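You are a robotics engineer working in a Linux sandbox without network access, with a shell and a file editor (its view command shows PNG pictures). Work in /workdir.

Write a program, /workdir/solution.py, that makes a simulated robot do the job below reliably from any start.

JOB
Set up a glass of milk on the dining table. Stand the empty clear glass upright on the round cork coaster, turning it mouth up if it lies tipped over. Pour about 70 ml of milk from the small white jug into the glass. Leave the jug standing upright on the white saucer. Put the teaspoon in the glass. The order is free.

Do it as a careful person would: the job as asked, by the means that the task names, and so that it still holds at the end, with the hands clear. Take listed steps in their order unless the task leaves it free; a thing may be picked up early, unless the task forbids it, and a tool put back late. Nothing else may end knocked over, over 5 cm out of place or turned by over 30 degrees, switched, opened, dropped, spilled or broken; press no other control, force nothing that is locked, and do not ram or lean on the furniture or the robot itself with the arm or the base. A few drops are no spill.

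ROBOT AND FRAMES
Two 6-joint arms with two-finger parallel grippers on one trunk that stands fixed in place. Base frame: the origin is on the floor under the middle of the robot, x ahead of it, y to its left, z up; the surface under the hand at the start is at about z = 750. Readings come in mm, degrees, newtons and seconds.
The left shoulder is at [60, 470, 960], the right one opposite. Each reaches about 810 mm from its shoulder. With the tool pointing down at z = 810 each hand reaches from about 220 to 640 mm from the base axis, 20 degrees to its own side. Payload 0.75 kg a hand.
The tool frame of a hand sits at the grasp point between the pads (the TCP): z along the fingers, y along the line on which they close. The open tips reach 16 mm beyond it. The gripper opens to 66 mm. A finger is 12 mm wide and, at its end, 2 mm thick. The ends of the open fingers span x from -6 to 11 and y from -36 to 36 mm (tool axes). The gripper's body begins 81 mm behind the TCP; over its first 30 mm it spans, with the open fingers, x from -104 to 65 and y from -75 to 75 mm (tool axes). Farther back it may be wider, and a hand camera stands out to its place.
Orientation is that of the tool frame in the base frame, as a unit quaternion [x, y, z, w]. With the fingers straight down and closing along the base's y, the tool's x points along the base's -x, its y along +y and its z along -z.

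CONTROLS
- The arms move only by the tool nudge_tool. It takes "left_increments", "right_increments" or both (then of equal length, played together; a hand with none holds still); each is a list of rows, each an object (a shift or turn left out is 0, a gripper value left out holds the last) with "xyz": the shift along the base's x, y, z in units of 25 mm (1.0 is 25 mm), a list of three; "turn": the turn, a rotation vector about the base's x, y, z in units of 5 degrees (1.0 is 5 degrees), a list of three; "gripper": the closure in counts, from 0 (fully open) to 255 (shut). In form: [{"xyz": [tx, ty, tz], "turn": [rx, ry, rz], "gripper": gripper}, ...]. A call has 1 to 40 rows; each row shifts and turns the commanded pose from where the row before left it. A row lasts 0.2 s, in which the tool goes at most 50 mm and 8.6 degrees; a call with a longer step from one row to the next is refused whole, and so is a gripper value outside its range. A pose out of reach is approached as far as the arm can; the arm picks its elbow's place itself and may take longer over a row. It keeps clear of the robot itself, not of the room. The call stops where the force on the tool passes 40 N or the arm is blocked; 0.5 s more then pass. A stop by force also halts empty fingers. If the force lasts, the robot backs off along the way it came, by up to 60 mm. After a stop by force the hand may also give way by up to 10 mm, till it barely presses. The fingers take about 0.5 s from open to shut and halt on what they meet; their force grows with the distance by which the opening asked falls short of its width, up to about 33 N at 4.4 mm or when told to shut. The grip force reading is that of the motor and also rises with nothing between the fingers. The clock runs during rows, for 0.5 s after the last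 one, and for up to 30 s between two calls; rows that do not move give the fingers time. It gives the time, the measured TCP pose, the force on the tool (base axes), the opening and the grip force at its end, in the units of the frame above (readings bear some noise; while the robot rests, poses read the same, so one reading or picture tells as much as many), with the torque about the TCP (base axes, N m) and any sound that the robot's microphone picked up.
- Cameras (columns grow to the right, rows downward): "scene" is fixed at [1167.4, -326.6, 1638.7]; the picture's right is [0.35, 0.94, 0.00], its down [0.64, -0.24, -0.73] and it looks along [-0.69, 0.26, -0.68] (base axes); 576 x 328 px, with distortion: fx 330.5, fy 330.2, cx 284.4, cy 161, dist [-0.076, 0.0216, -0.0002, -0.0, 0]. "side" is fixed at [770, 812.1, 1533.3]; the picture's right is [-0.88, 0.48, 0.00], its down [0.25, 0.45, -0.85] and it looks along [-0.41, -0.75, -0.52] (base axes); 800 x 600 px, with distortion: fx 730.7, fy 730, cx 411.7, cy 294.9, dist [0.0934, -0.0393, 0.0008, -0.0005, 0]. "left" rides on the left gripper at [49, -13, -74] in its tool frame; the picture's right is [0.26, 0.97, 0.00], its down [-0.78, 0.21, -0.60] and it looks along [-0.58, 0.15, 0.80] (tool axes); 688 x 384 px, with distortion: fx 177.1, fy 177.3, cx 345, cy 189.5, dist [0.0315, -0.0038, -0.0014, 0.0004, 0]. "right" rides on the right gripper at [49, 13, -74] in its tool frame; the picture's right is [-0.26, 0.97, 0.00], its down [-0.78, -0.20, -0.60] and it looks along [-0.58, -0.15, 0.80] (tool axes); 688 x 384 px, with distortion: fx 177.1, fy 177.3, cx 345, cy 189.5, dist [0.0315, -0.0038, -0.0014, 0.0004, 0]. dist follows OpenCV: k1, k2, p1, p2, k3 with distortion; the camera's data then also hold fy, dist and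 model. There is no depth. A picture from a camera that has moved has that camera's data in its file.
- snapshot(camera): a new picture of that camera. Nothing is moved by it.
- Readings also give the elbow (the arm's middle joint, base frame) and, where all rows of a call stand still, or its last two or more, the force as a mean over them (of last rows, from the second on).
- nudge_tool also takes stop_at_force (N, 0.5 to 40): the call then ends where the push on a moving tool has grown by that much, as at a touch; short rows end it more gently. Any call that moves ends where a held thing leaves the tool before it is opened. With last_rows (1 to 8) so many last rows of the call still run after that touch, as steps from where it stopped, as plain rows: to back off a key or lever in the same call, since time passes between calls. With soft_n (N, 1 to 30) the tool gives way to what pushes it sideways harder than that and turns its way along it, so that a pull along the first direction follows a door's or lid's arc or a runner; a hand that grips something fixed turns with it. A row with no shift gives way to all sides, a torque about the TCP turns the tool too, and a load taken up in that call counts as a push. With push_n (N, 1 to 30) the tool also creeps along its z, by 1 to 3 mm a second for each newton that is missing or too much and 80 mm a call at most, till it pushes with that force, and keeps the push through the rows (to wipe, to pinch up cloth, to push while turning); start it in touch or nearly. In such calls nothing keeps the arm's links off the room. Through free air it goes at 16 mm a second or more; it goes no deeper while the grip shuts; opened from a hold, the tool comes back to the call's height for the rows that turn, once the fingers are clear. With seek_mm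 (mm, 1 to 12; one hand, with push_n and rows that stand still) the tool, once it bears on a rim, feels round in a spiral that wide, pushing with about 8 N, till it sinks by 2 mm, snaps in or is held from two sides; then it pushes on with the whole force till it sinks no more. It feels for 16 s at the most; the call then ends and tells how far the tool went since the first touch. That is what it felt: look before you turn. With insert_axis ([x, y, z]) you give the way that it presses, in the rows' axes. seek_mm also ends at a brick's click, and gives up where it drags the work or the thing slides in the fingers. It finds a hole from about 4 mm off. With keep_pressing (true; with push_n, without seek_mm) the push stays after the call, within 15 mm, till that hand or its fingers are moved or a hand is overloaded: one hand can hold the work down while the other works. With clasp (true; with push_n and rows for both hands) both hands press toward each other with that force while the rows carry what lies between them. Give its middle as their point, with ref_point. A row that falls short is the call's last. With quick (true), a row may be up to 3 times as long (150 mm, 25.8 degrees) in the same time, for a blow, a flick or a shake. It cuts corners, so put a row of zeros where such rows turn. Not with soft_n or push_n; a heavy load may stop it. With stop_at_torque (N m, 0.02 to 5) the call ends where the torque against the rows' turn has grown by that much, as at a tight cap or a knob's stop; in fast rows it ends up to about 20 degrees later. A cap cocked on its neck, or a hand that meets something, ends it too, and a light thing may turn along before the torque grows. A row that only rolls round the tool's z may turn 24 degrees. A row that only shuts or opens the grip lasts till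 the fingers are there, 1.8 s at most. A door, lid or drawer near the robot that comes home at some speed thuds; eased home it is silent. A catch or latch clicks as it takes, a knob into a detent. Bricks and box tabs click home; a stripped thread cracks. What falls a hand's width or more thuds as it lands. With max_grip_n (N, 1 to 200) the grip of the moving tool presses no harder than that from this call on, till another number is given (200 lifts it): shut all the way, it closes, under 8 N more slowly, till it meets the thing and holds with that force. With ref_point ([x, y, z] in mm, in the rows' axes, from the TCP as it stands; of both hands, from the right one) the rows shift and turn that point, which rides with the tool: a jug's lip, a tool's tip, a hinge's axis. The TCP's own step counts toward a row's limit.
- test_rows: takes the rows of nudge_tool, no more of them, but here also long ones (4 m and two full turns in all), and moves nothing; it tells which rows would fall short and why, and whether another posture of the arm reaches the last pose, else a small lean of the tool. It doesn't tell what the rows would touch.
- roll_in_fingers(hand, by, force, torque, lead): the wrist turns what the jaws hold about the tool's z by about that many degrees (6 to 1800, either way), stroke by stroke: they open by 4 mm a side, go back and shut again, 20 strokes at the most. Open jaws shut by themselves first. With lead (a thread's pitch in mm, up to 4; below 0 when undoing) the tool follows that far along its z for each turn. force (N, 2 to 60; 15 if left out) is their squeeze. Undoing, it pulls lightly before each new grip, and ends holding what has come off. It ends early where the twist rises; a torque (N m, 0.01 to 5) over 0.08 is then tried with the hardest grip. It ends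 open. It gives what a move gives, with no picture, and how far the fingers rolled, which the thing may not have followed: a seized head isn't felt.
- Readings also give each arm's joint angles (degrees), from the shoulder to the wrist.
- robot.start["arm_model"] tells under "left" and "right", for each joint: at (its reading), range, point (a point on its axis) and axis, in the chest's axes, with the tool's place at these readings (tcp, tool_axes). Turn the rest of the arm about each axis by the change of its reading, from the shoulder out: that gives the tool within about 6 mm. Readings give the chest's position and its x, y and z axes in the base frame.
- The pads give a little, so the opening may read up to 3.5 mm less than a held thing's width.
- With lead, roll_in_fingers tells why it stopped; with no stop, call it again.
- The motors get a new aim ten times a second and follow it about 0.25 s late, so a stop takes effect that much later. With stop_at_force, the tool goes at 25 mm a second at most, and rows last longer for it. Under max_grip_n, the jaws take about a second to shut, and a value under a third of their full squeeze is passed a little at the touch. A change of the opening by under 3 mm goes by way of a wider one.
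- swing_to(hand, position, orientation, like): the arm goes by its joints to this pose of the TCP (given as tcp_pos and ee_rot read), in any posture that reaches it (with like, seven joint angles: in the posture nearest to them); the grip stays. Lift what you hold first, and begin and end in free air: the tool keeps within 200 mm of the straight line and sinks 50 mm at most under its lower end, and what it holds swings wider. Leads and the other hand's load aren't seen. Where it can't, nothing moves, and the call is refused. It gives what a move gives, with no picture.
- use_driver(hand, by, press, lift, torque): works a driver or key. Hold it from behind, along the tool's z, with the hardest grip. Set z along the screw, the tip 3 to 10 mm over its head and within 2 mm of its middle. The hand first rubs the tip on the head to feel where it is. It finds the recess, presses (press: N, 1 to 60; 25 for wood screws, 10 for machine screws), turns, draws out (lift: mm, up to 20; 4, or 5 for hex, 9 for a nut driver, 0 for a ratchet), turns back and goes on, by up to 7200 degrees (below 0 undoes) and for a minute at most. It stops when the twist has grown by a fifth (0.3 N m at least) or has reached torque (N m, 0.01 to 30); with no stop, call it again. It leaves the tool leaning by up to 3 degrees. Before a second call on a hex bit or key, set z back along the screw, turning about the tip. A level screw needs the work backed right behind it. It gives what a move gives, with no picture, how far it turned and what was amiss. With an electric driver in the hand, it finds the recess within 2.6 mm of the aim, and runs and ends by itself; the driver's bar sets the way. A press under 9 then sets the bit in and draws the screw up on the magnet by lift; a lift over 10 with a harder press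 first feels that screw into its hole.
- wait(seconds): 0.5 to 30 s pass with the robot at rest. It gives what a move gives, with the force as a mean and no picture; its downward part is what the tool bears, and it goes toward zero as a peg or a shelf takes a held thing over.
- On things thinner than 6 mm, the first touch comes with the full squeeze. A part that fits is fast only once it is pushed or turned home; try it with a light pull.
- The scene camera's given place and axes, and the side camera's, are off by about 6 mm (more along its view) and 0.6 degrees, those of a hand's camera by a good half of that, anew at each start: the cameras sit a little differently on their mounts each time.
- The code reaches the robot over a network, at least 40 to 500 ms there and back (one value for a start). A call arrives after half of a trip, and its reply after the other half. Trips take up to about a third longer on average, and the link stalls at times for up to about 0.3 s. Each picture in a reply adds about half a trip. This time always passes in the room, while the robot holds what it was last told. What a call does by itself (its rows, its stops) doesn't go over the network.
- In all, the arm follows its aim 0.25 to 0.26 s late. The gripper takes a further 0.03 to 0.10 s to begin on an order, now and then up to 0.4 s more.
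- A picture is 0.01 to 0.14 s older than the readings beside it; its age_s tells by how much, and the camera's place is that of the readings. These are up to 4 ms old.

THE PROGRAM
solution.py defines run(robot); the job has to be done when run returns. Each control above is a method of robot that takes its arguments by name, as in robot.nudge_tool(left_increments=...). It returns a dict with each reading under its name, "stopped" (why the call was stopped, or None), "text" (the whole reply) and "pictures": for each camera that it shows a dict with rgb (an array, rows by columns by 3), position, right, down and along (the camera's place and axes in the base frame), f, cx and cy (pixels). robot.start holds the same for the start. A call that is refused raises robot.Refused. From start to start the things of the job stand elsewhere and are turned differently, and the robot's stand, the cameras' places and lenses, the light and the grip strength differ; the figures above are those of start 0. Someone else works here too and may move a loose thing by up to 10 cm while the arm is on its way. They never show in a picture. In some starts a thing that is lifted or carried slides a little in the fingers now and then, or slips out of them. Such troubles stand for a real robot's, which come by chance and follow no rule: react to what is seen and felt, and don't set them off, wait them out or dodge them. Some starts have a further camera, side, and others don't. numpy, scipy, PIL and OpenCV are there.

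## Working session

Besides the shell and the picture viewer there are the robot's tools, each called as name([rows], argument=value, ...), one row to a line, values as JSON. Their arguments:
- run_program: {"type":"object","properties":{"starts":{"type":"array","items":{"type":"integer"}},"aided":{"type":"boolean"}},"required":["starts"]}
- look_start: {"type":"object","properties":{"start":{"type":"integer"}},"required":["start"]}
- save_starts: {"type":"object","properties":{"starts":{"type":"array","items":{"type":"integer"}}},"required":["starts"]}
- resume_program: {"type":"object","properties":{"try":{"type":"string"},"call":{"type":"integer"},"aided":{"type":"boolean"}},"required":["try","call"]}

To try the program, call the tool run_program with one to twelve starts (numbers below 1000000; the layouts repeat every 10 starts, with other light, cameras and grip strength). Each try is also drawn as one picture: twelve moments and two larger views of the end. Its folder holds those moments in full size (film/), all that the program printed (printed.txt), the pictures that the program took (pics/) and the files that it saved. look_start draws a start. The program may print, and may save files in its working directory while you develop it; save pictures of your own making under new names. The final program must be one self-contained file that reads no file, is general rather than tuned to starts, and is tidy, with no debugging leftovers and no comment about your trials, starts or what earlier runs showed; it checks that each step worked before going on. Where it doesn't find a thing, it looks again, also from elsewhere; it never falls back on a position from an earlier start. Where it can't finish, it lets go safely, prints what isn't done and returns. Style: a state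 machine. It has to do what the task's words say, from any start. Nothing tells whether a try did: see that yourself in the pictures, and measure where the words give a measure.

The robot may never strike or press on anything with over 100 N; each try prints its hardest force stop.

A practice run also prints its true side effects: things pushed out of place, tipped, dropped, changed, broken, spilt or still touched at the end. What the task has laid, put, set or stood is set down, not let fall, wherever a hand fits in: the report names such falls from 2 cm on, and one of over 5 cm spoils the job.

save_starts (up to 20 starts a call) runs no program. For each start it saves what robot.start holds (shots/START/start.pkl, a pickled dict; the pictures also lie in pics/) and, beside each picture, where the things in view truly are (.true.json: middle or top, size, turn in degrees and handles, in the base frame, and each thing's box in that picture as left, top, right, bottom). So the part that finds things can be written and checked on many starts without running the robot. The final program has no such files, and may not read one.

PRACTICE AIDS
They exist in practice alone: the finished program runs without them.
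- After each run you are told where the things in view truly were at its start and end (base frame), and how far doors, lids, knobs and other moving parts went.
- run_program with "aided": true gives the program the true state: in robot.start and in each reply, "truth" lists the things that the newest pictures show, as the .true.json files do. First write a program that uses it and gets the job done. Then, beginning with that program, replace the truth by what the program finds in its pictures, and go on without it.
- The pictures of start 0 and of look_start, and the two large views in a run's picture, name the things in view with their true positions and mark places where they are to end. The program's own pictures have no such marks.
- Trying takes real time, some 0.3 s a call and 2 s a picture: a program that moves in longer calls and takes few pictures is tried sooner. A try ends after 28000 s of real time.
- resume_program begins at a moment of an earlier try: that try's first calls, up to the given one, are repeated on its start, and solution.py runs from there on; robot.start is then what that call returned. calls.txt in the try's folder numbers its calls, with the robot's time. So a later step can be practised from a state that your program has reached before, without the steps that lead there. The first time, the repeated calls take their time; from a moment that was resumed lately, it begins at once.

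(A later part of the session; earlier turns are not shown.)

```bash
cd /workdir && cat src/a_base.py src/b_arm.py src/c_shapes.py src/d_view.py
```

```text
import contextlib
import itertools
from collections import namedtuple
from functools import lru_cache, partial

import cv2
import numpy as np
from scipy import ndimage
from scipy.optimize import least_squares
from scipy.spatial import ConvexHull
from scipy.spatial.transform import Rotation

UP = np.array([0.0, 0.0, 1.0])
TABLE = 750.0
TABLE_LOW, TABLE_HIGH = np.array([195.0, -590.0]), np.array([850.0, 590.0])


class Setback(Exception):
    """A step did not turn out as planned."""


# ---------------------------------------------------------------- geometry

def unit(v):
    v = np.asarray(v, float)
    return v / np.maximum(np.linalg.norm(v, axis=-1, keepdims=True), 1e-9)


def wrap(degrees):
    return (degrees + 180.0) % 360.0 - 180.0


def heading(v):
    return np.degrees(np.arctan2(v[1], v[0]))


def towards(degrees):
    return np.array([np.cos(np.radians(degrees)), np.sin(np.radians(degrees)), 0.0])


def apart(a, b):
    """Level distance between two points."""
    return float(np.hypot(a[0] - b[0], a[1] - b[1]))


def turn(vector):
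    """Rotation matrix of a rotation vector in degrees."""
    return cv2.Rodrigues(np.radians(np.asarray(vector, float)))[0]


def turn_vector(matrix):
    return Rotation.from_matrix(matrix).as_rotvec(degrees=True)


def rot_x(degrees):
    return turn([degrees, 0.0, 0.0])


def rot_y(degrees):
    return turn([0.0, degrees, 0.0])


def rot_z(degrees):
    return turn([0.0, 0.0, degrees])


def pointing(yaw, lean=0.0, roll=0.0):
    """Tool orientation whose z leans from straight down towards the heading yaw."""
    return rot_z(yaw) @ rot_y(180.0 - lean) @ rot_z(roll)


class Pose:
    """A rigid placement: position p in mm and rotation matrix R."""

    def __init__(self, p=(0.0, 0.0, 0.0), R=None):
        self.p = np.array(p, float)
        self.R = np.eye(3) if R is None else R

    def __matmul__(self, other):
        return Pose(self.p + self.R @ other.p, self.R @ other.R)

    def __call__(self, points):
        return np.asarray(points, float) @ self.R.T + self.p

    def inverse(self):
        return Pose(-self.R.T @ self.p, self.R.T)

    def shifted(self, shift):
        return Pose(self.p + shift, self.R)

    def turned(self, vector, about=None):
        about = self.p if about is None else about
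        R = turn(vector)
        return Pose(about + R @ (self.p - about), R @ self.R)

    def nudged(self, twist):
        """The pose after a shift and a turn about its own origin, six numbers in all."""
        return Pose(self.p + twist[:3], turn(twist[3:]) @ self.R)

    def twist_to(self, other):
        return np.r_[other.p - self.p, turn_vector(other.R @ self.R.T)]

    def gap(self, other):
        """Distance in mm and angle in degrees to another pose."""
        twist = self.twist_to(other)
        return np.linalg.norm(twist[:3]), np.linalg.norm(twist[3:])

    def line_to(self, other, step=20.0, angle=5.0):
        """Evenly spaced poses up to and including the other one."""
        length, sweep = self.gap(other)
        count = int(np.ceil(max(length / step, sweep / angle, 1.0)))
        twist = self.twist_to(other)
        return [self.nudged(twist * k / count) for k in range(1, count + 1)]

    @property
    def yaw(self):
        return heading(self.R[:, 0])

    @property
    def tilt(self):
        return np.degrees(np.arccos(np.clip(self.R[2, 2], -1.0, 1.0)))


def ring(radius, z, count=36):
    angle = np.linspace(0.0, 2 * np.pi, count, endpoint=False)
    return np.c_[radius * np.cos(angle), radius * np.sin(angle), np.full(count, float(z))]


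def loft(sections):
    """The convex pieces between successive sections of a shape."""
    return [np.vstack(pair) for pair in zip(sections, sections[1:])]


# ---------------------------------------------------------------- arms

UPPER_ARM = np.array([60.0, 0.0, 300.0])
FOREARM, HAND_LENGTH = 300.0, 200.0
JOINT_LOW = np.array([-168.0, -98.0, 36.0, -166.0, 14.0, -166.0])     # friction swamps the force of a straighter arm
JOINT_HIGH = np.array([168.0, 66.0, 168.0, 166.0, 121.0, 166.0])
FULL_OPENING = 66.0


class Arm:
    """One arm in terms of its readings: kinematics, and moves that allow for the play of its joints."""

    def __init__(self, robot, side):
        self.robot, self.side = robot, side
        self.sign = 1.0 if side == 'right' else -1.0
        self.shoulder = np.array([60.0, -470.0 * self.sign, 960.0])
        self.take(robot.start)
        self.aim, self.command, self.wanted = self.reading, self.q, self.q
        self.way, self.bias = np.zeros(6), np.zeros(6)

    def take(self, reply):
        """Keeps this arm's readings from a reply."""
        name = self.side + '_'
        self.reading = Pose(reply[name + 'tcp_pos'], Rotation.from_quat(reply[name + 'ee_rot']).as_matrix())
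        self.width = reply[name + 'gripper_width']
        self.squeeze = reply[name + 'grasp_force']
        s = self.sign
        angles = np.delete(reply[name + 'joint angles'], 2) * [s, 1, 1, s, 1, s]
        fine = self.joints(self.reading)
        self.q = fine if np.abs(fine - angles).max() < 2.0 else angles

    def chain(self, q):
        """Elbow, wrist, the six joint axes and the tool pose at these joint angles."""
        waist = rot_z(q[0])
        elbow = self.shoulder + waist @ rot_y(q[1]) @ UPPER_ARM
        forearm = waist @ rot_y(q[1] + q[2])
        wrist = elbow + FOREARM * forearm[:, 2]
        rolled = forearm @ rot_z(q[3])
        R = rolled @ rot_y(q[4]) @ rot_z(q[5])
        axes = np.array([UP, waist[:, 1], waist[:, 1], forearm[:, 2], rolled[:, 1], R[:, 2]])
        return elbow, wrist, axes, Pose(wrist + HAND_LENGTH * R[:, 2], R)

    def forward(self, q):
        return self.chain(q)[3]

    def joints(self, pose):
        """Joint angles for a tool pose, whether or not they are within reach."""
        w = pose.p - HAND_LENGTH * pose.R[:, 2] - self.shoulder
        upper, span = np.linalg.norm(UPPER_ARM), np.linalg.norm(w)
        kink = np.degrees(np.arctan2(UPPER_ARM[0], UPPER_ARM[2]))
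        slope = np.degrees(np.arctan2(np.hypot(w[0], w[1]), w[2]))
        bend = (span ** 2 + np.array([1, -1]) * (upper ** 2 - FOREARM ** 2)) / (2 * span * np.array([upper, FOREARM]))
        rise, drop = np.degrees(np.arccos(np.clip(bend, -1.0, 1.0)))
        M = (rot_z(heading(w)) @ rot_y(slope + drop)).T @ pose.R
        wrist = np.arctan2(M[1, 2], M[0, 2]), np.arccos(np.clip(M[2, 2], -1.0, 1.0)), np.arctan2(M[2, 1], -M[2, 0])
        return np.r_[heading(w), slope - rise - kink, rise + drop + kink, np.degrees(wrist)]

    @staticmethod
    def slack(q):
        """The room left to the nearest limit of a joint, below zero beyond one. Degrees to a hard stop count double."""
        return min(((q - JOINT_LOW) * [2, 2, 1, 2, 1, 2]).min(), 2 * (JOINT_HIGH - q).min())

    def play(self, q):
        """How far each joint's command has to swing before the joint reverses."""
        elbow, wrist, _, tool = self.chain(q)
        lever = apart(0.2 * elbow + 0.45 * wrist + 0.35 * tool.p, self.shoulder)
        return np.array([0.28, 0.55 + 0.0034 * lever, 0.72, 0.28, 0.4, 0.28])

    def run(self, path, grip=None, **options):
        """Sends the joints through a list of wanted readings, leading each one by its friction."""
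        rows, before = [], self.q
        for q in path:
            step = q - self.wanted
            self.way = np.where(np.abs(step) > 0.03, np.sign(step), self.way)
            self.wanted = q
            self.command = q + self.bias + self.way * self.play(q) / 2
            for pose in self.aim.line_to(self.forward(self.command), 45.0, 8.0):
                twist = self.aim.twist_to(pose)
                rows.append({'xyz': (twist[:3] / 25).tolist(), 'turn': (twist[3:] / 5).tolist()})
                self.aim = pose
        self.send(rows, grip, **options)
        self.learn(before)

    def learn(self, before):
        """Splits the lead of the command over the reading into friction and sag."""
        lead, half = self.command - self.q, self.play(self.q) / 2
        driven = np.abs(self.wanted - before) > 0.05
        bias = np.where(driven, lead - self.way * half, np.clip(self.bias, lead - half, lead + half))
        self.bias = np.clip(bias, -5.0, 5.0)

    def send(self, rows, grip=None, **options):
        if grip is not None:
            closure = int(round(np.clip(255 * (1 - grip / FULL_OPENING), 0, 255)))
            rows = [dict(row, gripper=closure) for row in rows]
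        for first in range(0, len(rows), 40):
            try:
                reply = self.robot.nudge_tool(**{self.side + '_increments': rows[first:first + 40]}, **options)
            except self.robot.Refused as refusal:
                raise Setback(f'the {self.side} arm refused a move: {refusal}')
            self.take(reply)
            if reply['stopped']:
                self.aim, self.command, self.wanted = self.reading, self.q, self.q
                self.way = np.zeros(6)
                raise Setback(f'the {self.side} arm was stopped: {reply["stopped"]}')

    def settle(self, within=1.0, tries=5):
        """Corrects the command until the reading is the wanted one; returns what is left, in mm."""
        goal = self.wanted
        for attempt in range(tries + 1):
            length, angle = self.reading.gap(self.forward(goal))
            miss = max(length, 1.2 * angle)
            if miss < within or attempt == tries:
                return miss
            if miss > 45.0:
                raise Setback(f'the {self.side} arm is held back')
            worth = np.abs(goal - self.q) > within * np.array([0.05, 0.06, 0.07, 0.2, 0.15, 0.3])
            self.wanted = np.where(worth, self.q, goal)
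            self.run([goal])

    def grip(self, opening, **options):
        self.send([{'xyz': [0, 0, 0]}] * 3, opening, **options)


# ---------------------------------------------------------------- shapes, each in its own frame with z up

JUG_HEIGHTS = np.array([0, 5.9, 13.9, 21.8, 29.7, 37.7, 47.6, 57.5, 67.4, 75.3, 83.2, 91.2, 99.1])
JUG_RADII = np.array([27.3, 30.1, 32.9, 35.5, 37.4, 37.8, 36.5, 34.2, 31.7, 30.2, 29.9, 30.7, 31.4])
JUG_LIP = np.array([-39.5, 0.0, 99.1])
GLASS_HEIGHT, GLASS_RIM, GLASS_FOOT, GLASS_FLOOR, GLASS_WALL = 92.0, 38.6, 34.1, 12.0, 1.8
COASTER_RADIUS, COASTER_TOP = 49.2, 6.0
SAUCER_RADIUS, SAUCER_RIM, SAUCER_WELL = 75.3, 18.3, 6.0
SPOON_HANDLE = np.array([[-70, 3.0, 2.8], [-66, 4.6, 3.2], [-50, 4.3, 3.6], [-20, 3.2, 8.6], [10, 2.0, 13.8],
                         [29, 3.2, 13.0]])     # place along the spoon, half the width, height
SPOON_TIP = np.array([69.2, 0.0, 9.7])


def jug_parts():
    """The jug, with its handle along x and its spout opposite."""
    angle = np.r_[np.arange(-180, -60, 12), np.arange(-60, 60, 6), np.arange(60, 180, 12)]
    body = []
    for z, radius in zip(JUG_HEIGHTS, JUG_RADII):
        r = radius + 8.1 * max(0.0, (z - 75.2) / 23.9) ** 0.84 * np.exp(-(angle / 19.0) ** 2)
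        body.append(np.c_[-r * np.cos(np.radians(angle)), r * np.sin(np.radians(angle)), np.full(len(r), z)])
    sweep = np.radians([122, 95, 70, 45, 20, -5, -30, -55, -80, -108])
    reach = np.array([27.8, 26.8, 28.0, 29.1, 28.9, 27.3, 25.0, 25.8, 30.0, 36.5])
    spine = np.c_[44 + reach * np.cos(sweep), 0 * sweep, 60 + reach * np.sin(sweep)]
    across = np.cross(unit(np.gradient(spine, axis=0)), [0, 1, 0])
    oval = ring(1.0, 0.0, 12)
    oval = np.sign(oval) * np.abs(oval) ** 0.7
    handle = [p + 4.0 * oval[:, :1] * n + 6.7 * oval[:, 1:2] * [0, 1, 0] for p, n in zip(spine, across)]
    return loft(body) + loft(handle)


def spoon_parts():
    """The teaspoon as it lies, with its bowl towards x."""
    edge = ring(1.0, 0.0, 20) * [22.9, 14.5, 0]
    bowl = np.vstack([edge + [46.3, 0, 9.7], 0.6 * edge + [46.3, 0, 2.6]])
    return [bowl] + loft([np.array([[x, y, h] for y in (-w, w) for h in (z - 2, z)]) for x, w, z in SPOON_HANDLE])


def tin_parts():
    """The tea tin, a square box with round corners."""
    corner = ring(15.0, 0.0, 16) @ rot_z(11.25).T
    return loft([corner + np.sign(corner) * (half - 15.0) + z * UP for half, z in ((38.5, 0), (37.5, 116))])


def hand_balls():
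    """Balls (x, y, z, radius) that cover a hand from its rail to its wrist, in the tool's frame."""
    rail = [[x, y, -88, 17] for x in (-21, 9) for y in (-63, -38, -13, 13, 38, 63)]
    housing = [[x, y, -115, 24] for x in (-90, -62) for y in (-12, 12)]
    cameras = [[52, y, -80, 17] for y in (-12, 12)] + [[38, 0, -100, 20]]
    return np.array(rail + housing + cameras + [[-8, 0, -120, 40], [0, 0, -160, 34], [0, 0, -200, 42]], float)


HAND_BALLS = hand_balls()
FINGER_BALLS = np.array([[3, 2, 12, 5], [3, 3, 3, 7], [3, 5, -9, 10], [8, 8, -26, 11], [-4, 8, -26, 11],
                         [16, 14, -52, 17], [-10, 14, -52, 17]], float)
FINGER_PARTS = [
    np.array([[x, y, z] for z, xs, ys in ((17.5, (-2, 11), (-1, 2.5)), (-55, (-25, 25.5), (4, 29)))
              for x in xs for y in ys]),
    np.array([[x, y, z] for x, z in ((14, -30), (26, -46), (32, -52), (33.5, -59), (29, -68), (20, -95),
                                     (-28, -95), (-25, -55)) for y in (3, 27)])]
FINGER_TIP = np.array([3.0, 0.0, 16.0])
FINGER_PLANES = [ConvexHull(part).equations for part in FINGER_PARTS]
FINGER_EDGES = np.vstack([np.linspace([10.0, 1.4, 13.7], [19.3, 18.3, -30.0], 14),
                          np.linspace([-1.7, 0.3, 11.6], [-22.0, 5.4, -50.0], 14),
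                          np.linspace([7.0, 0.0, 15.7], [1.9, 0.0, 15.1], 5)])


def both_fingers(points, width):
    """Points of one finger, placed for this opening and mirrored onto the other."""
    points = points + [0.0, width / 2, 0.0]
    return np.vstack([points, points * [1, -1, 1]])


# ---------------------------------------------------------------- pictures

def camera_pose(picture):
    u, _, v = np.linalg.svd(np.array([picture['right'], picture['down'], picture['along']], float).T)
    return Pose(picture['position'], u @ v)


def blurred(image, sigma):
    return cv2.GaussianBlur(image, (0, 0), sigma)


class View:
    """One picture: its lens, its colour channels, and what hides parts of the room in it."""

    def __init__(self, picture, hand):
        self.hand, self.tool, self.width = hand, hand.pose, hand.width
        self.rgb, self.unblocked = np.asarray(picture['rgb']), None
        self.focal = np.array([picture['f'], picture.get('fy', picture['f'])])
        self.centre = np.array([picture['cx'], picture['cy']])
        self.dist = np.asarray(picture.get('dist', np.zeros(5)), float)
        rgb = self.rgb.astype(np.float32)
        light = np.log(rgb.mean(axis=2) + 12)
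        self.channels = {'white': rgb.min(axis=2), 'red': rgb[..., 0], 'warm': rgb[..., 0] - 0.6 * rgb[..., 2],
                         'plain': 100 * (rgb[..., 2] + 6) / (np.maximum(rgb[..., 0], rgb[..., 2]) + 6),
                         'rough': 600 * blurred(np.abs(light - blurred(light, 1.6)), 0.9)}

    @property
    def pose(self):
        return self.tool @ self.hand.mount

    def pixels(self, local):
        """Where points given in the camera's frame fall in the picture."""
        depth = np.maximum(local[..., 2], 1e-3)
        x, y = np.clip(local[..., 0] / depth, -2.6, 2.6), np.clip(local[..., 1] / depth, -2.0, 2.0)
        k1, k2, p1, p2, k3 = self.dist
        r2 = np.minimum(x * x + y * y, 6.0)
        gain = 1 + r2 * (k1 + r2 * (k2 + r2 * k3))
        bent = [x * gain + 2 * p1 * x * y + p2 * (r2 + 2 * x * x), y * gain + p1 * (r2 + 2 * y * y) + 2 * p2 * x * y]
        return np.stack(bent, axis=-1) * self.focal + self.centre

    def project(self, points):
        return self.pixels(self.pose.inverse()(points))

    def rays(self, pixels):
        """The directions of pixels in the camera's frame."""
        matrix = np.array([[self.focal[0], 0, self.centre[0]], [0, self.focal[1], self.centre[1]], [0, 0, 1]])
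        flat = cv2.undistortPoints(np.asarray(pixels, float).reshape(-1, 1, 2), matrix, self.dist)[:, 0]
        return np.c_[flat, np.ones(len(flat))]

    def shows(self, local):
        """Which points of the camera's frame are in the picture and not behind the camera's own fingers."""
        pixels = self.pixels(local)
        limit = np.array(self.rgb.shape[1::-1]) - 4
        seen = (local[:, 2] > 15) & (pixels > 3).all(axis=1) & (pixels < limit).all(axis=1)
        seen[seen] = ~behind_fingers(self.hand.mount, local[seen], self.width)
        return seen

    def mask(self, things):
        """Sets the channel 'free' to those pixels that show neither the fingers nor any of these things."""
        if self.unblocked is None:
            rows, columns = np.mgrid[2:self.rgb.shape[0]:4, 2:self.rgb.shape[1]:4]
            rays = self.rays(np.stack([columns, rows], axis=-1))
            clear = ~behind_fingers(self.hand.mount, 300 * rays, self.width).reshape(rows.shape)
            self.unblocked = cv2.resize(clear.astype(np.uint8), self.rgb.shape[1::-1], interpolation=cv2.INTER_NEAREST)
        free = self.unblocked.copy()
        for thing in things:
            for part in map(self.pose.inverse() @ thing.pose, thing.parts):
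                if part[:, 2].min() > 10:
                    cv2.fillConvexPoly(free, cv2.convexHull(self.pixels(part).astype(np.int32)), 0)
        self.channels['free'] = cv2.erode(free, np.ones((7, 7)), borderValue=0).astype(np.float32)

    def sample(self, channel, pixels):
        grid = pixels.astype(np.float32)
        values = cv2.remap(self.channels[channel], grid[..., 0], grid[..., 1], cv2.INTER_CUBIC,
                           borderMode=cv2.BORDER_REPLICATE)
        return np.maximum(values, 0.0)

    def silhouette(self, parts, relative, spacing=2.5):
        """Points on the outline of a shape made of convex parts, with their outward normals in the picture."""
        points, normals, places, borders = [np.zeros((0, 3))], [np.zeros((0, 2))], [np.zeros((0, 2))], []
        for number, part in enumerate(parts):
            local = relative(part)
            if local[:, 2].min() < 10:
                continue
            pixels = self.pixels(local)
            corner = cv2.convexHull(pixels.astype(np.float32), returnPoints=False)[:, 0]
            if len(corner) < 3:
                continue
            after = np.roll(corner, -1)
            side = pixels[after] - pixels[corner]
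            length = np.linalg.norm(side, axis=1) + 1e-9
            normal = np.c_[side[:, 1], -side[:, 0]] / length[:, None]
            run = np.r_[0, np.cumsum(length)]
            along = np.arange(spacing * (number * 0.618 % 1), min(run[-1], 3000), spacing)
            k = np.searchsorted(run, along, 'right') - 1
            share = (along - run[k]) / length[k]
            a, b = corner[k], after[k]
            in_depth = share * local[a, 2] / (share * local[a, 2] + (1 - share) * local[b, 2])
            points.append(part[a] + in_depth[:, None] * (part[b] - part[a]))
            normals.append(normal[k])
            places.append(pixels[a] + share[:, None] * side[k])
            borders.append((normal, (normal * pixels[corner]).sum(axis=1)))
        points, normals, places = map(np.vstack, (points, normals, places))
        outer = np.ones(len(points), bool)
        for normal, offset in borders:
            outer[outer] = ((places + 0.6 * normals)[outer] @ normal.T - offset).max(axis=1) > 0
        return points[outer], normals[outer]

    def edges(self, channel, pixels, normals, reach):
        """Offset along each normal to the best edge that is bright inside, and its contrast.

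        The channel 'rough' shows thin lines, and in it a ridge is sought in place of an edge."""
        steps = np.arange(-reach - 4, reach + 4.01, 0.5)
        profile = self.sample(channel, pixels[:, None] + steps[:, None] * normals[:, None])
        if channel == 'rough':
            answer = -3.0 * ndimage.gaussian_filter1d(profile, 2.8, order=2, mode='nearest')
        else:
            answer = -ndimage.gaussian_filter1d(profile, 1.3, order=1, mode='nearest')
        level = ndimage.uniform_filter1d(profile, 9, mode='nearest') + 15
        merit = answer / level ** 0.5 * np.exp(-0.5 * (steps / (1.2 * reach)) ** 2)
        k, row = np.argmax(merit[:, 8:-8], axis=1) + 8, np.arange(len(pixels))
        for _ in range(2):
            climb = 1 * (answer[row, k + 1] > answer[row, k]) - 1 * (answer[row, k - 1] > answer[row, k])
            k = np.clip(k + climb, 1, len(steps) - 2)
        a, b, c = answer[row, k - 1], answer[row, k], answer[row, k + 1]
        peak = np.clip(0.5 * (a - c) / np.minimum(a - 2 * b + c, -1e-6), -1, 1)
        return steps[k] + 0.5 * peak, b / level[row, k]


def behind_planes(origin, points, planes):
    """Which of the lines from origin to the points cross a convex body."""
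    start = planes[:, :3] @ origin + planes[:, 3]
    rate = (points - origin) @ planes[:, :3].T
    cut = -start / np.where(np.abs(rate) < 1e-9, 1e-9, rate)
    return np.where(rate < 0, cut, 0).max(axis=1) < np.where(rate >= 0, cut, 1).min(axis=1)


def behind_fingers(mount, local, width):
    points, hidden = mount(local), np.zeros(len(local), bool)
    for mirror, planes in itertools.product(([1, 1, 1], [1, -1, 1]), FINGER_PLANES):
        gap = [0.0, width / 2, 0.0]
        hidden |= behind_planes(mount.p * mirror - gap, points * mirror - gap, planes)
    return hidden


def fit_mount(mount, views):
    """The camera's true place on the hand, from the dark fingers' outline before a bright background."""
    fields = []
    for view in views:
        grey = cv2.resize(view.rgb.astype(np.float32).mean(axis=2), None, fx=3, fy=3, interpolation=cv2.INTER_CUBIC)
        dark = (grey < 0.56 * np.percentile(grey, 75)).astype(np.uint8)
        distance = cv2.distanceTransform(1 - dark, cv2.DIST_L2, 5) - cv2.distanceTransform(dark, cv2.DIST_L2, 5)
        fields.append(blurred(distance.astype(float), 1.5) / 3)

    def misfit(twist):
        back, misses = mount.nudged(twist).inverse(), []
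        for view, field in zip(views, fields):
            pixels = 3 * view.pixels(back(both_fingers(FINGER_EDGES, view.width))) + 1
            misses.append(ndimage.map_coordinates(field, pixels.T[::-1], order=1, mode='nearest'))
        return np.concatenate(misses + [twist[:3] / 8, 1.5 * twist[3:]])

    twist = np.zeros(6)
    for scale in (10.0, 2.0, 0.5):
        twist = least_squares(misfit, twist, loss='soft_l1', f_scale=scale).x
    return mount.nudged(twist), np.mean(np.abs(misfit(twist)) < 1.0)
```

```bash
cd /workdir && cat src/e_things.py src/f_belief.py
```

```text
# ---------------------------------------------------------------- things

Grasp = namedtuple('Grasp', 'tool held depth cost')
Mark = namedtuple('Mark', 'points normals channel needs_wood')
FACETS = unit([v for v in itertools.product((-2, -1, 0, 1, 2), repeat=3) if np.gcd.reduce(v) == 1])


def cross_matrix(v):
    return np.array([[0, -v[2], v[1]], [v[2], 0, -v[0]], [-v[1], v[0], 0]])


def carried(offset):
    """How a twist about one point reads at another point, offset from it."""
    matrix = np.eye(6)
    matrix[:3, 3:] = -np.radians(cross_matrix(offset))
    return matrix


def wall_pinch(bearing, radius, z, lean, roll):
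    """The tool's pose in a vessel's frame with one finger inside the wall and one outside."""
    R = pointing(bearing + 180, lean, roll)
    return Pose(radius * towards(bearing) + z * UP - R @ FINGER_TIP, R)


def wall_grasp(bearing, radius, rim, depth, lean, hang, roll):
    """A pinch that reaches in at one lean; the vessel then hangs from it at another."""
    tool, held = (wall_pinch(bearing, radius, rim - depth, angle, roll) for angle in (lean, hang))
    return Grasp(tool, held.inverse(), depth, 0.0)


class Thing:
    """An object of known shape. It rests in the room, or rides in the frame of the hand that holds it."""

    size = 6
    name, parts = '', []
    channel, contrast = 'white', 0.06       # where its outline shows, and the least contrast of that
    tone, depth, levels = 'plain', 0.9, ()  # where its body shows, how strongly, and at which heights
    yaws = (0,)                             # the headings that look different
    convincing = 0.5                        # the share of its outline that shows it to be there
    opening, thinnest = 29.0, 1.5           # the fingers' gap to reach round it, and their least gap while it is held
    give = 8.0                              # how far the hand trails once the table bears it

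    def __init__(self):
        self.place, self.holder, self.base = None, None, None
        self.lost, self.misses = True, 0
        self.corners = np.vstack(self.parts)
        self.planes = np.c_[FACETS, -(self.corners @ FACETS.T).max(axis=0)]
        self.middle = (self.corners.min(axis=0) + self.corners.max(axis=0)) / 2
        surface = np.vstack([np.vstack(np.linspace(*np.split(part, 2), 8)) for part in self.parts])
        self.skin = surface[np.unique(np.round(surface / 12), axis=0, return_index=True)[1]]

    @property
    def pose(self):
        carrier = self.holder or self.base
        return carrier.pose @ self.place if carrier else self.place

    @property
    def centre(self):
        return self.pose(self.middle)

    def rests(self):
        """The ways in which it may lie on the table at the origin."""
        return [Pose(TABLE * UP, rot_z(yaw)) for yaw in self.yaws]

    def freedom(self, pose, length, angle):
        """A spread over those shifts and turns that are open to it and change its looks."""
        if self.holder:
            return np.array([length] * 3 + [angle] * 3, float)
        return np.array([length, length, 0, 0, 0, angle * (len(self.yaws) > 1 or pose.tilt > 45)], float)

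    def links(self):
        """How errors in the estimate of each item move this thing."""
        if not self.holder:
            return [(self, np.eye(6))]
        tool = self.holder.pose
        (hand, matrix), = self.holder.links()
        return [(self, np.kron(np.eye(2), tool.R)), (hand, carried(self.pose.p - tool.p) @ matrix)]

    def spread(self, sizes):
        """The covariance of errors of these sizes; a held thing turns about the fingertips."""
        lever = carried(self.place.p - FINGER_TIP) if self.holder else np.eye(6)
        return lever @ np.diag(np.square(sizes)) @ lever.T

    def correct(self, twist):
        self.place = self.place.nudged(twist)

    def cues(self, rest):
        """What to search for: a channel, how strongly it answers, a height and the parts that show there."""
        return [(self.tone, self.depth, level, self.parts) for level in self.levels]

    def marks(self, view, relative):
        """The sets of its points to look for in a view."""
        return [Mark(*view.silhouette(self.parts, relative), self.channel, True)]

    def grasps(self):
        """The ways to take hold of it where it rests."""
        return []

    def reach(self):
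        """How far the fingertips of its holder reach past its nearest part between them."""
        points = self.place(self.skin)
        between = (np.abs(points[:, 0] - FINGER_TIP[0]) < 16) & (np.abs(points[:, 1]) < 14)
        return FINGER_TIP[2] - points[between, 2].min(initial=FINGER_TIP[2])

    def hides(self, eye, points):
        inside = self.pose.inverse()
        return behind_planes(inside(eye), inside(points), self.planes)

    def distance(self, points):
        """How far points are from the thing's hull, at the least."""
        return (self.pose.inverse()(points) @ self.planes[:, :3].T + self.planes[:, 3]).max(axis=-1)


class Saucer(Thing):
    name, parts = 'saucer', loft([ring(SAUCER_RADIUS - 1.5, SAUCER_RIM - 2, 48), ring(SAUCER_RADIUS, SAUCER_RIM, 48)])
    tone, depth, levels, top = 'white', 2.0, (17,), SAUCER_WELL


class Coaster(Thing):
    name, parts = 'coaster', loft([ring(COASTER_RADIUS, 0, 48), ring(COASTER_RADIUS, COASTER_TOP, 48)])
    channel, tone, depth, levels, top = 'red', 'warm', 1.2, (6,), COASTER_TOP


class Jug(Thing):
    name, parts = 'jug', jug_parts()
    tone, depth, levels, yaws = 'white', 1.6, (17, 38, 80), range(0, 360, 15)

    def grasps(self):
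        return [wall_grasp(side * bearing, 29.0, JUG_LIP[2], 27, 5, 10, roll)._replace(cost=bearing / 40)
                for bearing in (42, 80, 120) for side in (1, -1) for roll in (90, -90)]


class Tin(Thing):
    name, parts = 'tea tin', tin_parts()
    channel, contrast, levels, yaws = 'plain', 0.04, (17, 80, 110), range(0, 90, 15)
    convincing = 0.25


class Spoon(Thing):
    name, parts = 'teaspoon', spoon_parts()
    levels, yaws = (6,), range(0, 360, 8)
    convincing, opening, thinnest, give = 0.4, 20.0, 0.6, 4.0

    def grasps(self):
        """Pinches across the handle with the lower fingertip on the table."""
        found = []
        for x, along, across, yaw in itertools.product((-48, -36, -10, 6), (-36, -18, 0, 18, 36),
                                                       (-26, -13, 0, 13, 26), (0, 180)):
            R = turn([across, along, 0]) @ pointing(yaw)
            height = np.interp(x, SPOON_HANDLE[:, 0], SPOON_HANDLE[:, 2])
            tool = Pose([x, 0, height] - R @ FINGER_TIP, R)
            depth = tool(both_fingers(FINGER_PARTS[0], self.opening))[:, 2].min() / -R[2, 2] + 1.5
            tool = tool.shifted(depth * R[:, 2])
            if depth > 3.0:
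                found.append(Grasp(tool, tool.inverse(), depth, abs(along) / 6 + abs(across) / 2))
        return found


class Glass(Thing):
    """The glass shows by thin lines at its rim, its floor and its sides. Lying, it also mirrors a pale veil."""

    name, parts = 'glass', loft([ring(GLASS_FOOT, 0, 48), ring(GLASS_RIM, GLASS_HEIGHT, 48)])
    contrast, depth, levels = 0.045, 0.4, (38,)
    convincing = 0.33
    rim, floor = ring(GLASS_RIM, GLASS_HEIGHT - 0.7, 48), ring(GLASS_FOOT - 0.9, GLASS_FLOOR, 48)
    filled = False

    def rests(self):
        lying = rot_y(90 - np.degrees(np.arctan((GLASS_RIM - GLASS_FOOT) / GLASS_HEIGHT)))
        flat = Pose([-GLASS_HEIGHT / 2, 0, TABLE + GLASS_FOOT], lying)
        return super().rests() + [Pose(R=rot_z(yaw)) @ flat for yaw in range(0, 360, 10)]

    def grasps(self):
        radius = GLASS_RIM - 2.0
        if self.pose.tilt > 45:
            return [wall_grasp(heading(self.pose.R[2]), radius, GLASS_HEIGHT, 30, 17, 4, roll) for roll in (90, -90)]
        return [wall_grasp(bearing, radius, GLASS_HEIGHT, 27, 4, 6, roll)
                for bearing in range(0, 360, 30) for roll in (90, -90)]

    def hides(self, eye, points):
        """Only its foot does, and what it holds."""
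        inside = self.pose.inverse()
        return behind_planes(inside(eye), inside(points), np.vstack([self.planes, [0, 0, 1, -32]]))

    def cues(self, rest):
        if rest.tilt > 45:
            return super().cues(rest)
        return [('rough', 1.2, GLASS_HEIGHT - 1, loft(list(self.rim) + [self.rim[0]]))]

    def marks(self, view, relative):
        lying = (view.pose @ relative).tilt > 45
        points, normals = view.silhouette(self.parts if lying else [np.vstack([self.rim, self.floor])], relative)
        sides = (points[:, 2] < GLASS_HEIGHT - 4) & (lying | (points[:, 2] > GLASS_FLOOR + 4))
        marks = [Mark(points[sides], normals[sides], 'white' if lying else 'rough', lying),
                 Mark(*view.silhouette([self.rim], relative), 'rough', False)]
        return marks if self.filled else marks + [Mark(*view.silhouette([self.floor], relative), 'rough', True)]


# ---------------------------------------------------------------- fitting outlines, and the estimate of all places

def before_wood(eye, points, screens):
    """Which points are seen against the bare table, with nothing before or behind them."""
    rays = points - eye
    behind = eye + rays * np.maximum((TABLE - eye[2]) / np.minimum(rays[:, 2:], -1e-3), 1.0)
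    bare = ((behind[:, :2] > TABLE_LOW) & (behind[:, :2] < TABLE_HIGH)).all(axis=1)
    return bare & in_sight(eye, behind, screens)


def in_sight(eye, points, screens):
    seen = np.ones(len(points), bool)
    for screen in screens:
        seen[seen] = ~screen.hides(eye, points[seen])
    return seen


class Sighting:
    """The fit of things' outlines to one picture, from coarse to fine.

    The unknowns are a twist of the camera and one of each thing, with the given covariance."""

    def __init__(self, view, poses, prior, screens, hints=None):
        self.view, self.poses, self.things, self.screens = view, poses, list(poses), screens
        self.count, self.shown, self.support = {}, {}, {}
        self.twists = np.concatenate([np.zeros(6)] + [poses[t].twist_to((hints or poses)[t]) for t in poses])
        for narrowing in (0.1, 0.05, 0.0) if hints else (1.0, 0.6, 0.3, 0.1, 0.0):
            start = self.twists
            rows, misses, reaches = self.measure(prior * narrowing ** 2)
            for _ in range(4):
                left = misses + rows @ (self.twists - start)
                weight = 1 / (1 + (left / np.maximum(0.6, reaches / 4)) ** 2) / np.maximum(1.5, reaches / 2) ** 2
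                self.information = rows.T @ (rows * weight[:, None])
                self.pull = self.information @ start - rows.T @ (weight * misses)
                self.twists = prior @ np.linalg.solve(np.eye(len(prior)) + self.information @ prior, self.pull)

    def pose(self, thing):
        return self.poses[thing].nudged(self.twists.reshape(-1, 6)[1 + self.things.index(thing)])

    def measure(self, doubt):
        """Each found edge's miss, and how it changes with the twists.

        Misses are counted in pixels, or in 0.7 mm where a thing is so near that this is more."""
        view, pivot = self.view, self.view.tool.p
        eye = view.pose.turned(self.twists[3:6], pivot).shifted(self.twists[:3])
        back = eye.inverse()
        rows, notes = [np.zeros((0, len(doubt)))], [np.zeros((0, 2))]
        for k, thing in enumerate(self.things):
            pose, whole, votes = self.pose(thing), 0, [np.zeros(0)]
            screens = [screen for screen in self.screens if screen is not thing]
            for points, normals, channel, needs_wood in thing.marks(view, back @ pose):
                points, whole = pose(points), whole + len(points)
                seen = view.shows(back(points))
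                seen[seen] = (before_wood if needs_wood else in_sight)(eye.p, points[seen], screens)
                if not seen.any():
                    continue
                points, normals = points[seen], normals[seen]
                pixels = view.pixels(back(points))
                slope = np.stack([((view.pixels(back(points + 0.1 * axis)) - pixels) * normals).sum(axis=1) / 0.1
                                  for axis in np.eye(3)], axis=1)
                scale = np.maximum(1.0, 0.7 * np.linalg.norm(slope, axis=1, keepdims=True))
                slope /= scale
                block = np.zeros((len(points), len(doubt)))
                block[:, :6] = -np.c_[slope, np.radians(np.cross(points - pivot, slope))]
                block[:, 6 * k + 6:6 * k + 12] = np.c_[slope, np.radians(np.cross(points - pose.p, slope))]
                reach = np.clip(np.round(3 * np.sqrt(abs(np.mean(((block @ doubt) * block).sum(axis=1))))), 3, 24)
                offset, contrast = view.edges(channel, pixels, normals * scale, reach)
                found = contrast > thing.contrast
                rows.append(block[found])
                notes.append(np.c_[-offset, np.full(len(offset), reach)][found])
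                votes.append(np.where(found & (np.abs(offset) < (1.4 if channel == 'rough' else 1.0)), 1.0, -0.3))
            votes = np.concatenate(votes)
            self.count[thing], self.shown[thing] = len(votes), len(votes) / max(whole, 1)
            self.support[thing] = votes.sum() / max(len(votes), 1)
        return (np.vstack(rows), *np.vstack(notes).T)


class Belief:
    """One Gaussian estimate of the hands' reading errors and the places of all things."""

    def __init__(self, items):
        ends = np.cumsum([item.size for item in items])
        self.slots = {item: slice(end - item.size, end) for item, end in zip(items, ends)}
        self.cov = np.zeros((ends[-1], ends[-1]))

    def restart(self, item, spread):
        """Forgets what ties the item to the others and gives it this spread."""
        self.loosen(item, spread, 0.0)

    def loosen(self, item, spread, keep=1.0):
        slot = self.slots[item]
        self.cov[slot, :] *= np.reshape(keep, (-1, 1))
        self.cov[:, slot] *= keep
        self.cov[slot, slot] += item.spread(spread)

    def mapping(self, items):
        matrix = np.zeros((6 * len(items), len(self.cov)))
        for k, item in enumerate(items):
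            for owner, block in item.links():
                matrix[6 * k:6 * k + 6, self.slots[owner]] += block
        return matrix

    def fit(self, view, things, screens, hints=None, loose=None):
        """Fits things to a fresh picture without changing the estimate; loose adds spreads to some items."""
        mapping = self.mapping([view.hand] + things)
        added = np.concatenate([(loose or {}).get(item, np.zeros(6)) for item in [view.hand] + things])
        prior = mapping @ self.cov @ mapping.T + np.diag(added ** 2)
        return Sighting(view, {thing: thing.pose for thing in things}, prior, screens, hints)

    def accept(self, sighting):
        mapping = self.mapping([sighting.view.hand] + sighting.things)
        shared = self.cov @ mapping.T
        gain = shared @ np.linalg.inv(np.eye(len(mapping)) + sighting.information @ mapping @ shared)
        self.cov -= gain @ sighting.information @ shared.T
        self.cov = (self.cov + self.cov.T) / 2
        change = gain @ sighting.pull
        for item, slot in self.slots.items():
            if change[slot].any():
                item.correct(change[slot])
        sighting.view.tool = sighting.view.hand.pose


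class Hand(Arm):
    """An arm whose readings are corrected by what its camera has seen.

    The correction is made of joint offsets, a fixed offset of the tool, and a rest that fades with travel."""

    size = 18
    PASSING = np.array([1.8, 1.8, 1.8, 0.3, 0.3, 0.3])
    SPREAD = np.r_[[2.0] * 6, [4.0] * 3, [1.5] * 3, PASSING]

    def __init__(self, robot, side):
        super().__init__(robot, side)
        self.errors = np.zeros(self.size)
        self.given_mount = self.reading.inverse() @ camera_pose(robot.start['pictures'][side])
        self.mount = self.given_mount
        self.last_look, self.aligned = self.reading, False
        self.load, self.way_out = None, []

    def true_pose(self, q):
        e = self.errors
        return (self.forward(q + e[:6]) @ Pose(e[6:9], turn(e[9:12]))).nudged(e[12:])

    def solve(self, pose):
        """The joint readings at which the tool truly has this pose."""
        e = self.errors
        return self.joints(pose.nudged(-e[12:]) @ Pose(e[6:9], turn(e[9:12])).inverse()) - e[:6]

    @property
    def pose(self):
        return self.true_pose(self.q)

    @property
    def target(self):
        return self.true_pose(self.wanted)

    def links(self):
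        elbow, wrist, axes, tool = self.chain(self.q + self.errors[:6])
        origins = np.array([self.shoulder, self.shoulder, elbow, wrist, wrist, wrist])
        joints = np.c_[np.radians(np.cross(axes, tool.p - origins)), axes].T
        return [(self, np.hstack([joints, np.kron(np.eye(2), tool.R), np.eye(6)]))]

    @staticmethod
    def spread(sizes):
        return np.diag(np.square(sizes))

    def correct(self, change):
        self.errors += change

    def balls(self, q, opening):
        """Centres and radii of balls that cover the fingers, the hand and the arm."""
        elbow, wrist, _, _ = self.chain(q + self.errors[:6])
        local = np.vstack([both_fingers(FINGER_BALLS[:, :3], opening), HAND_BALLS[:, :3]])
        centres = np.vstack([self.true_pose(q)(local), np.linspace(wrist, elbow, 7)[1:]])
        return centres, np.r_[FINGER_BALLS[:, 3], FINGER_BALLS[:, 3], HAND_BALLS[:, 3], [38.0] * 6]

    def hides(self, eye, points):
        centres, radii = self.balls(self.q, self.width)
        rays, offsets = points - eye, centres - eye
        share = np.clip(rays @ offsets.T / (rays ** 2).sum(axis=1, keepdims=True), 0, 1)
        return (np.linalg.norm(share[..., None] * rays[:, None] - offsets, axis=2) < radii + 5).any(axis=1)

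    def photograph(self, belief):
        picture = self.robot.snapshot(camera=self.side)['pictures'][self.side]
        self.reading = camera_pose(picture) @ self.given_mount.inverse()
        self.q = self.joints(self.reading)
        length, angle = self.last_look.gap(self.reading)
        keep = np.exp(-0.08 - length / 400 - angle / 90)
        self.errors[12:] *= keep
        belief.loosen(self, np.r_[np.zeros(12), self.PASSING * np.sqrt(1 - keep ** 2)], np.r_[np.ones(12), [keep] * 6])
        self.last_look = self.reading
        return View(picture, self)
```

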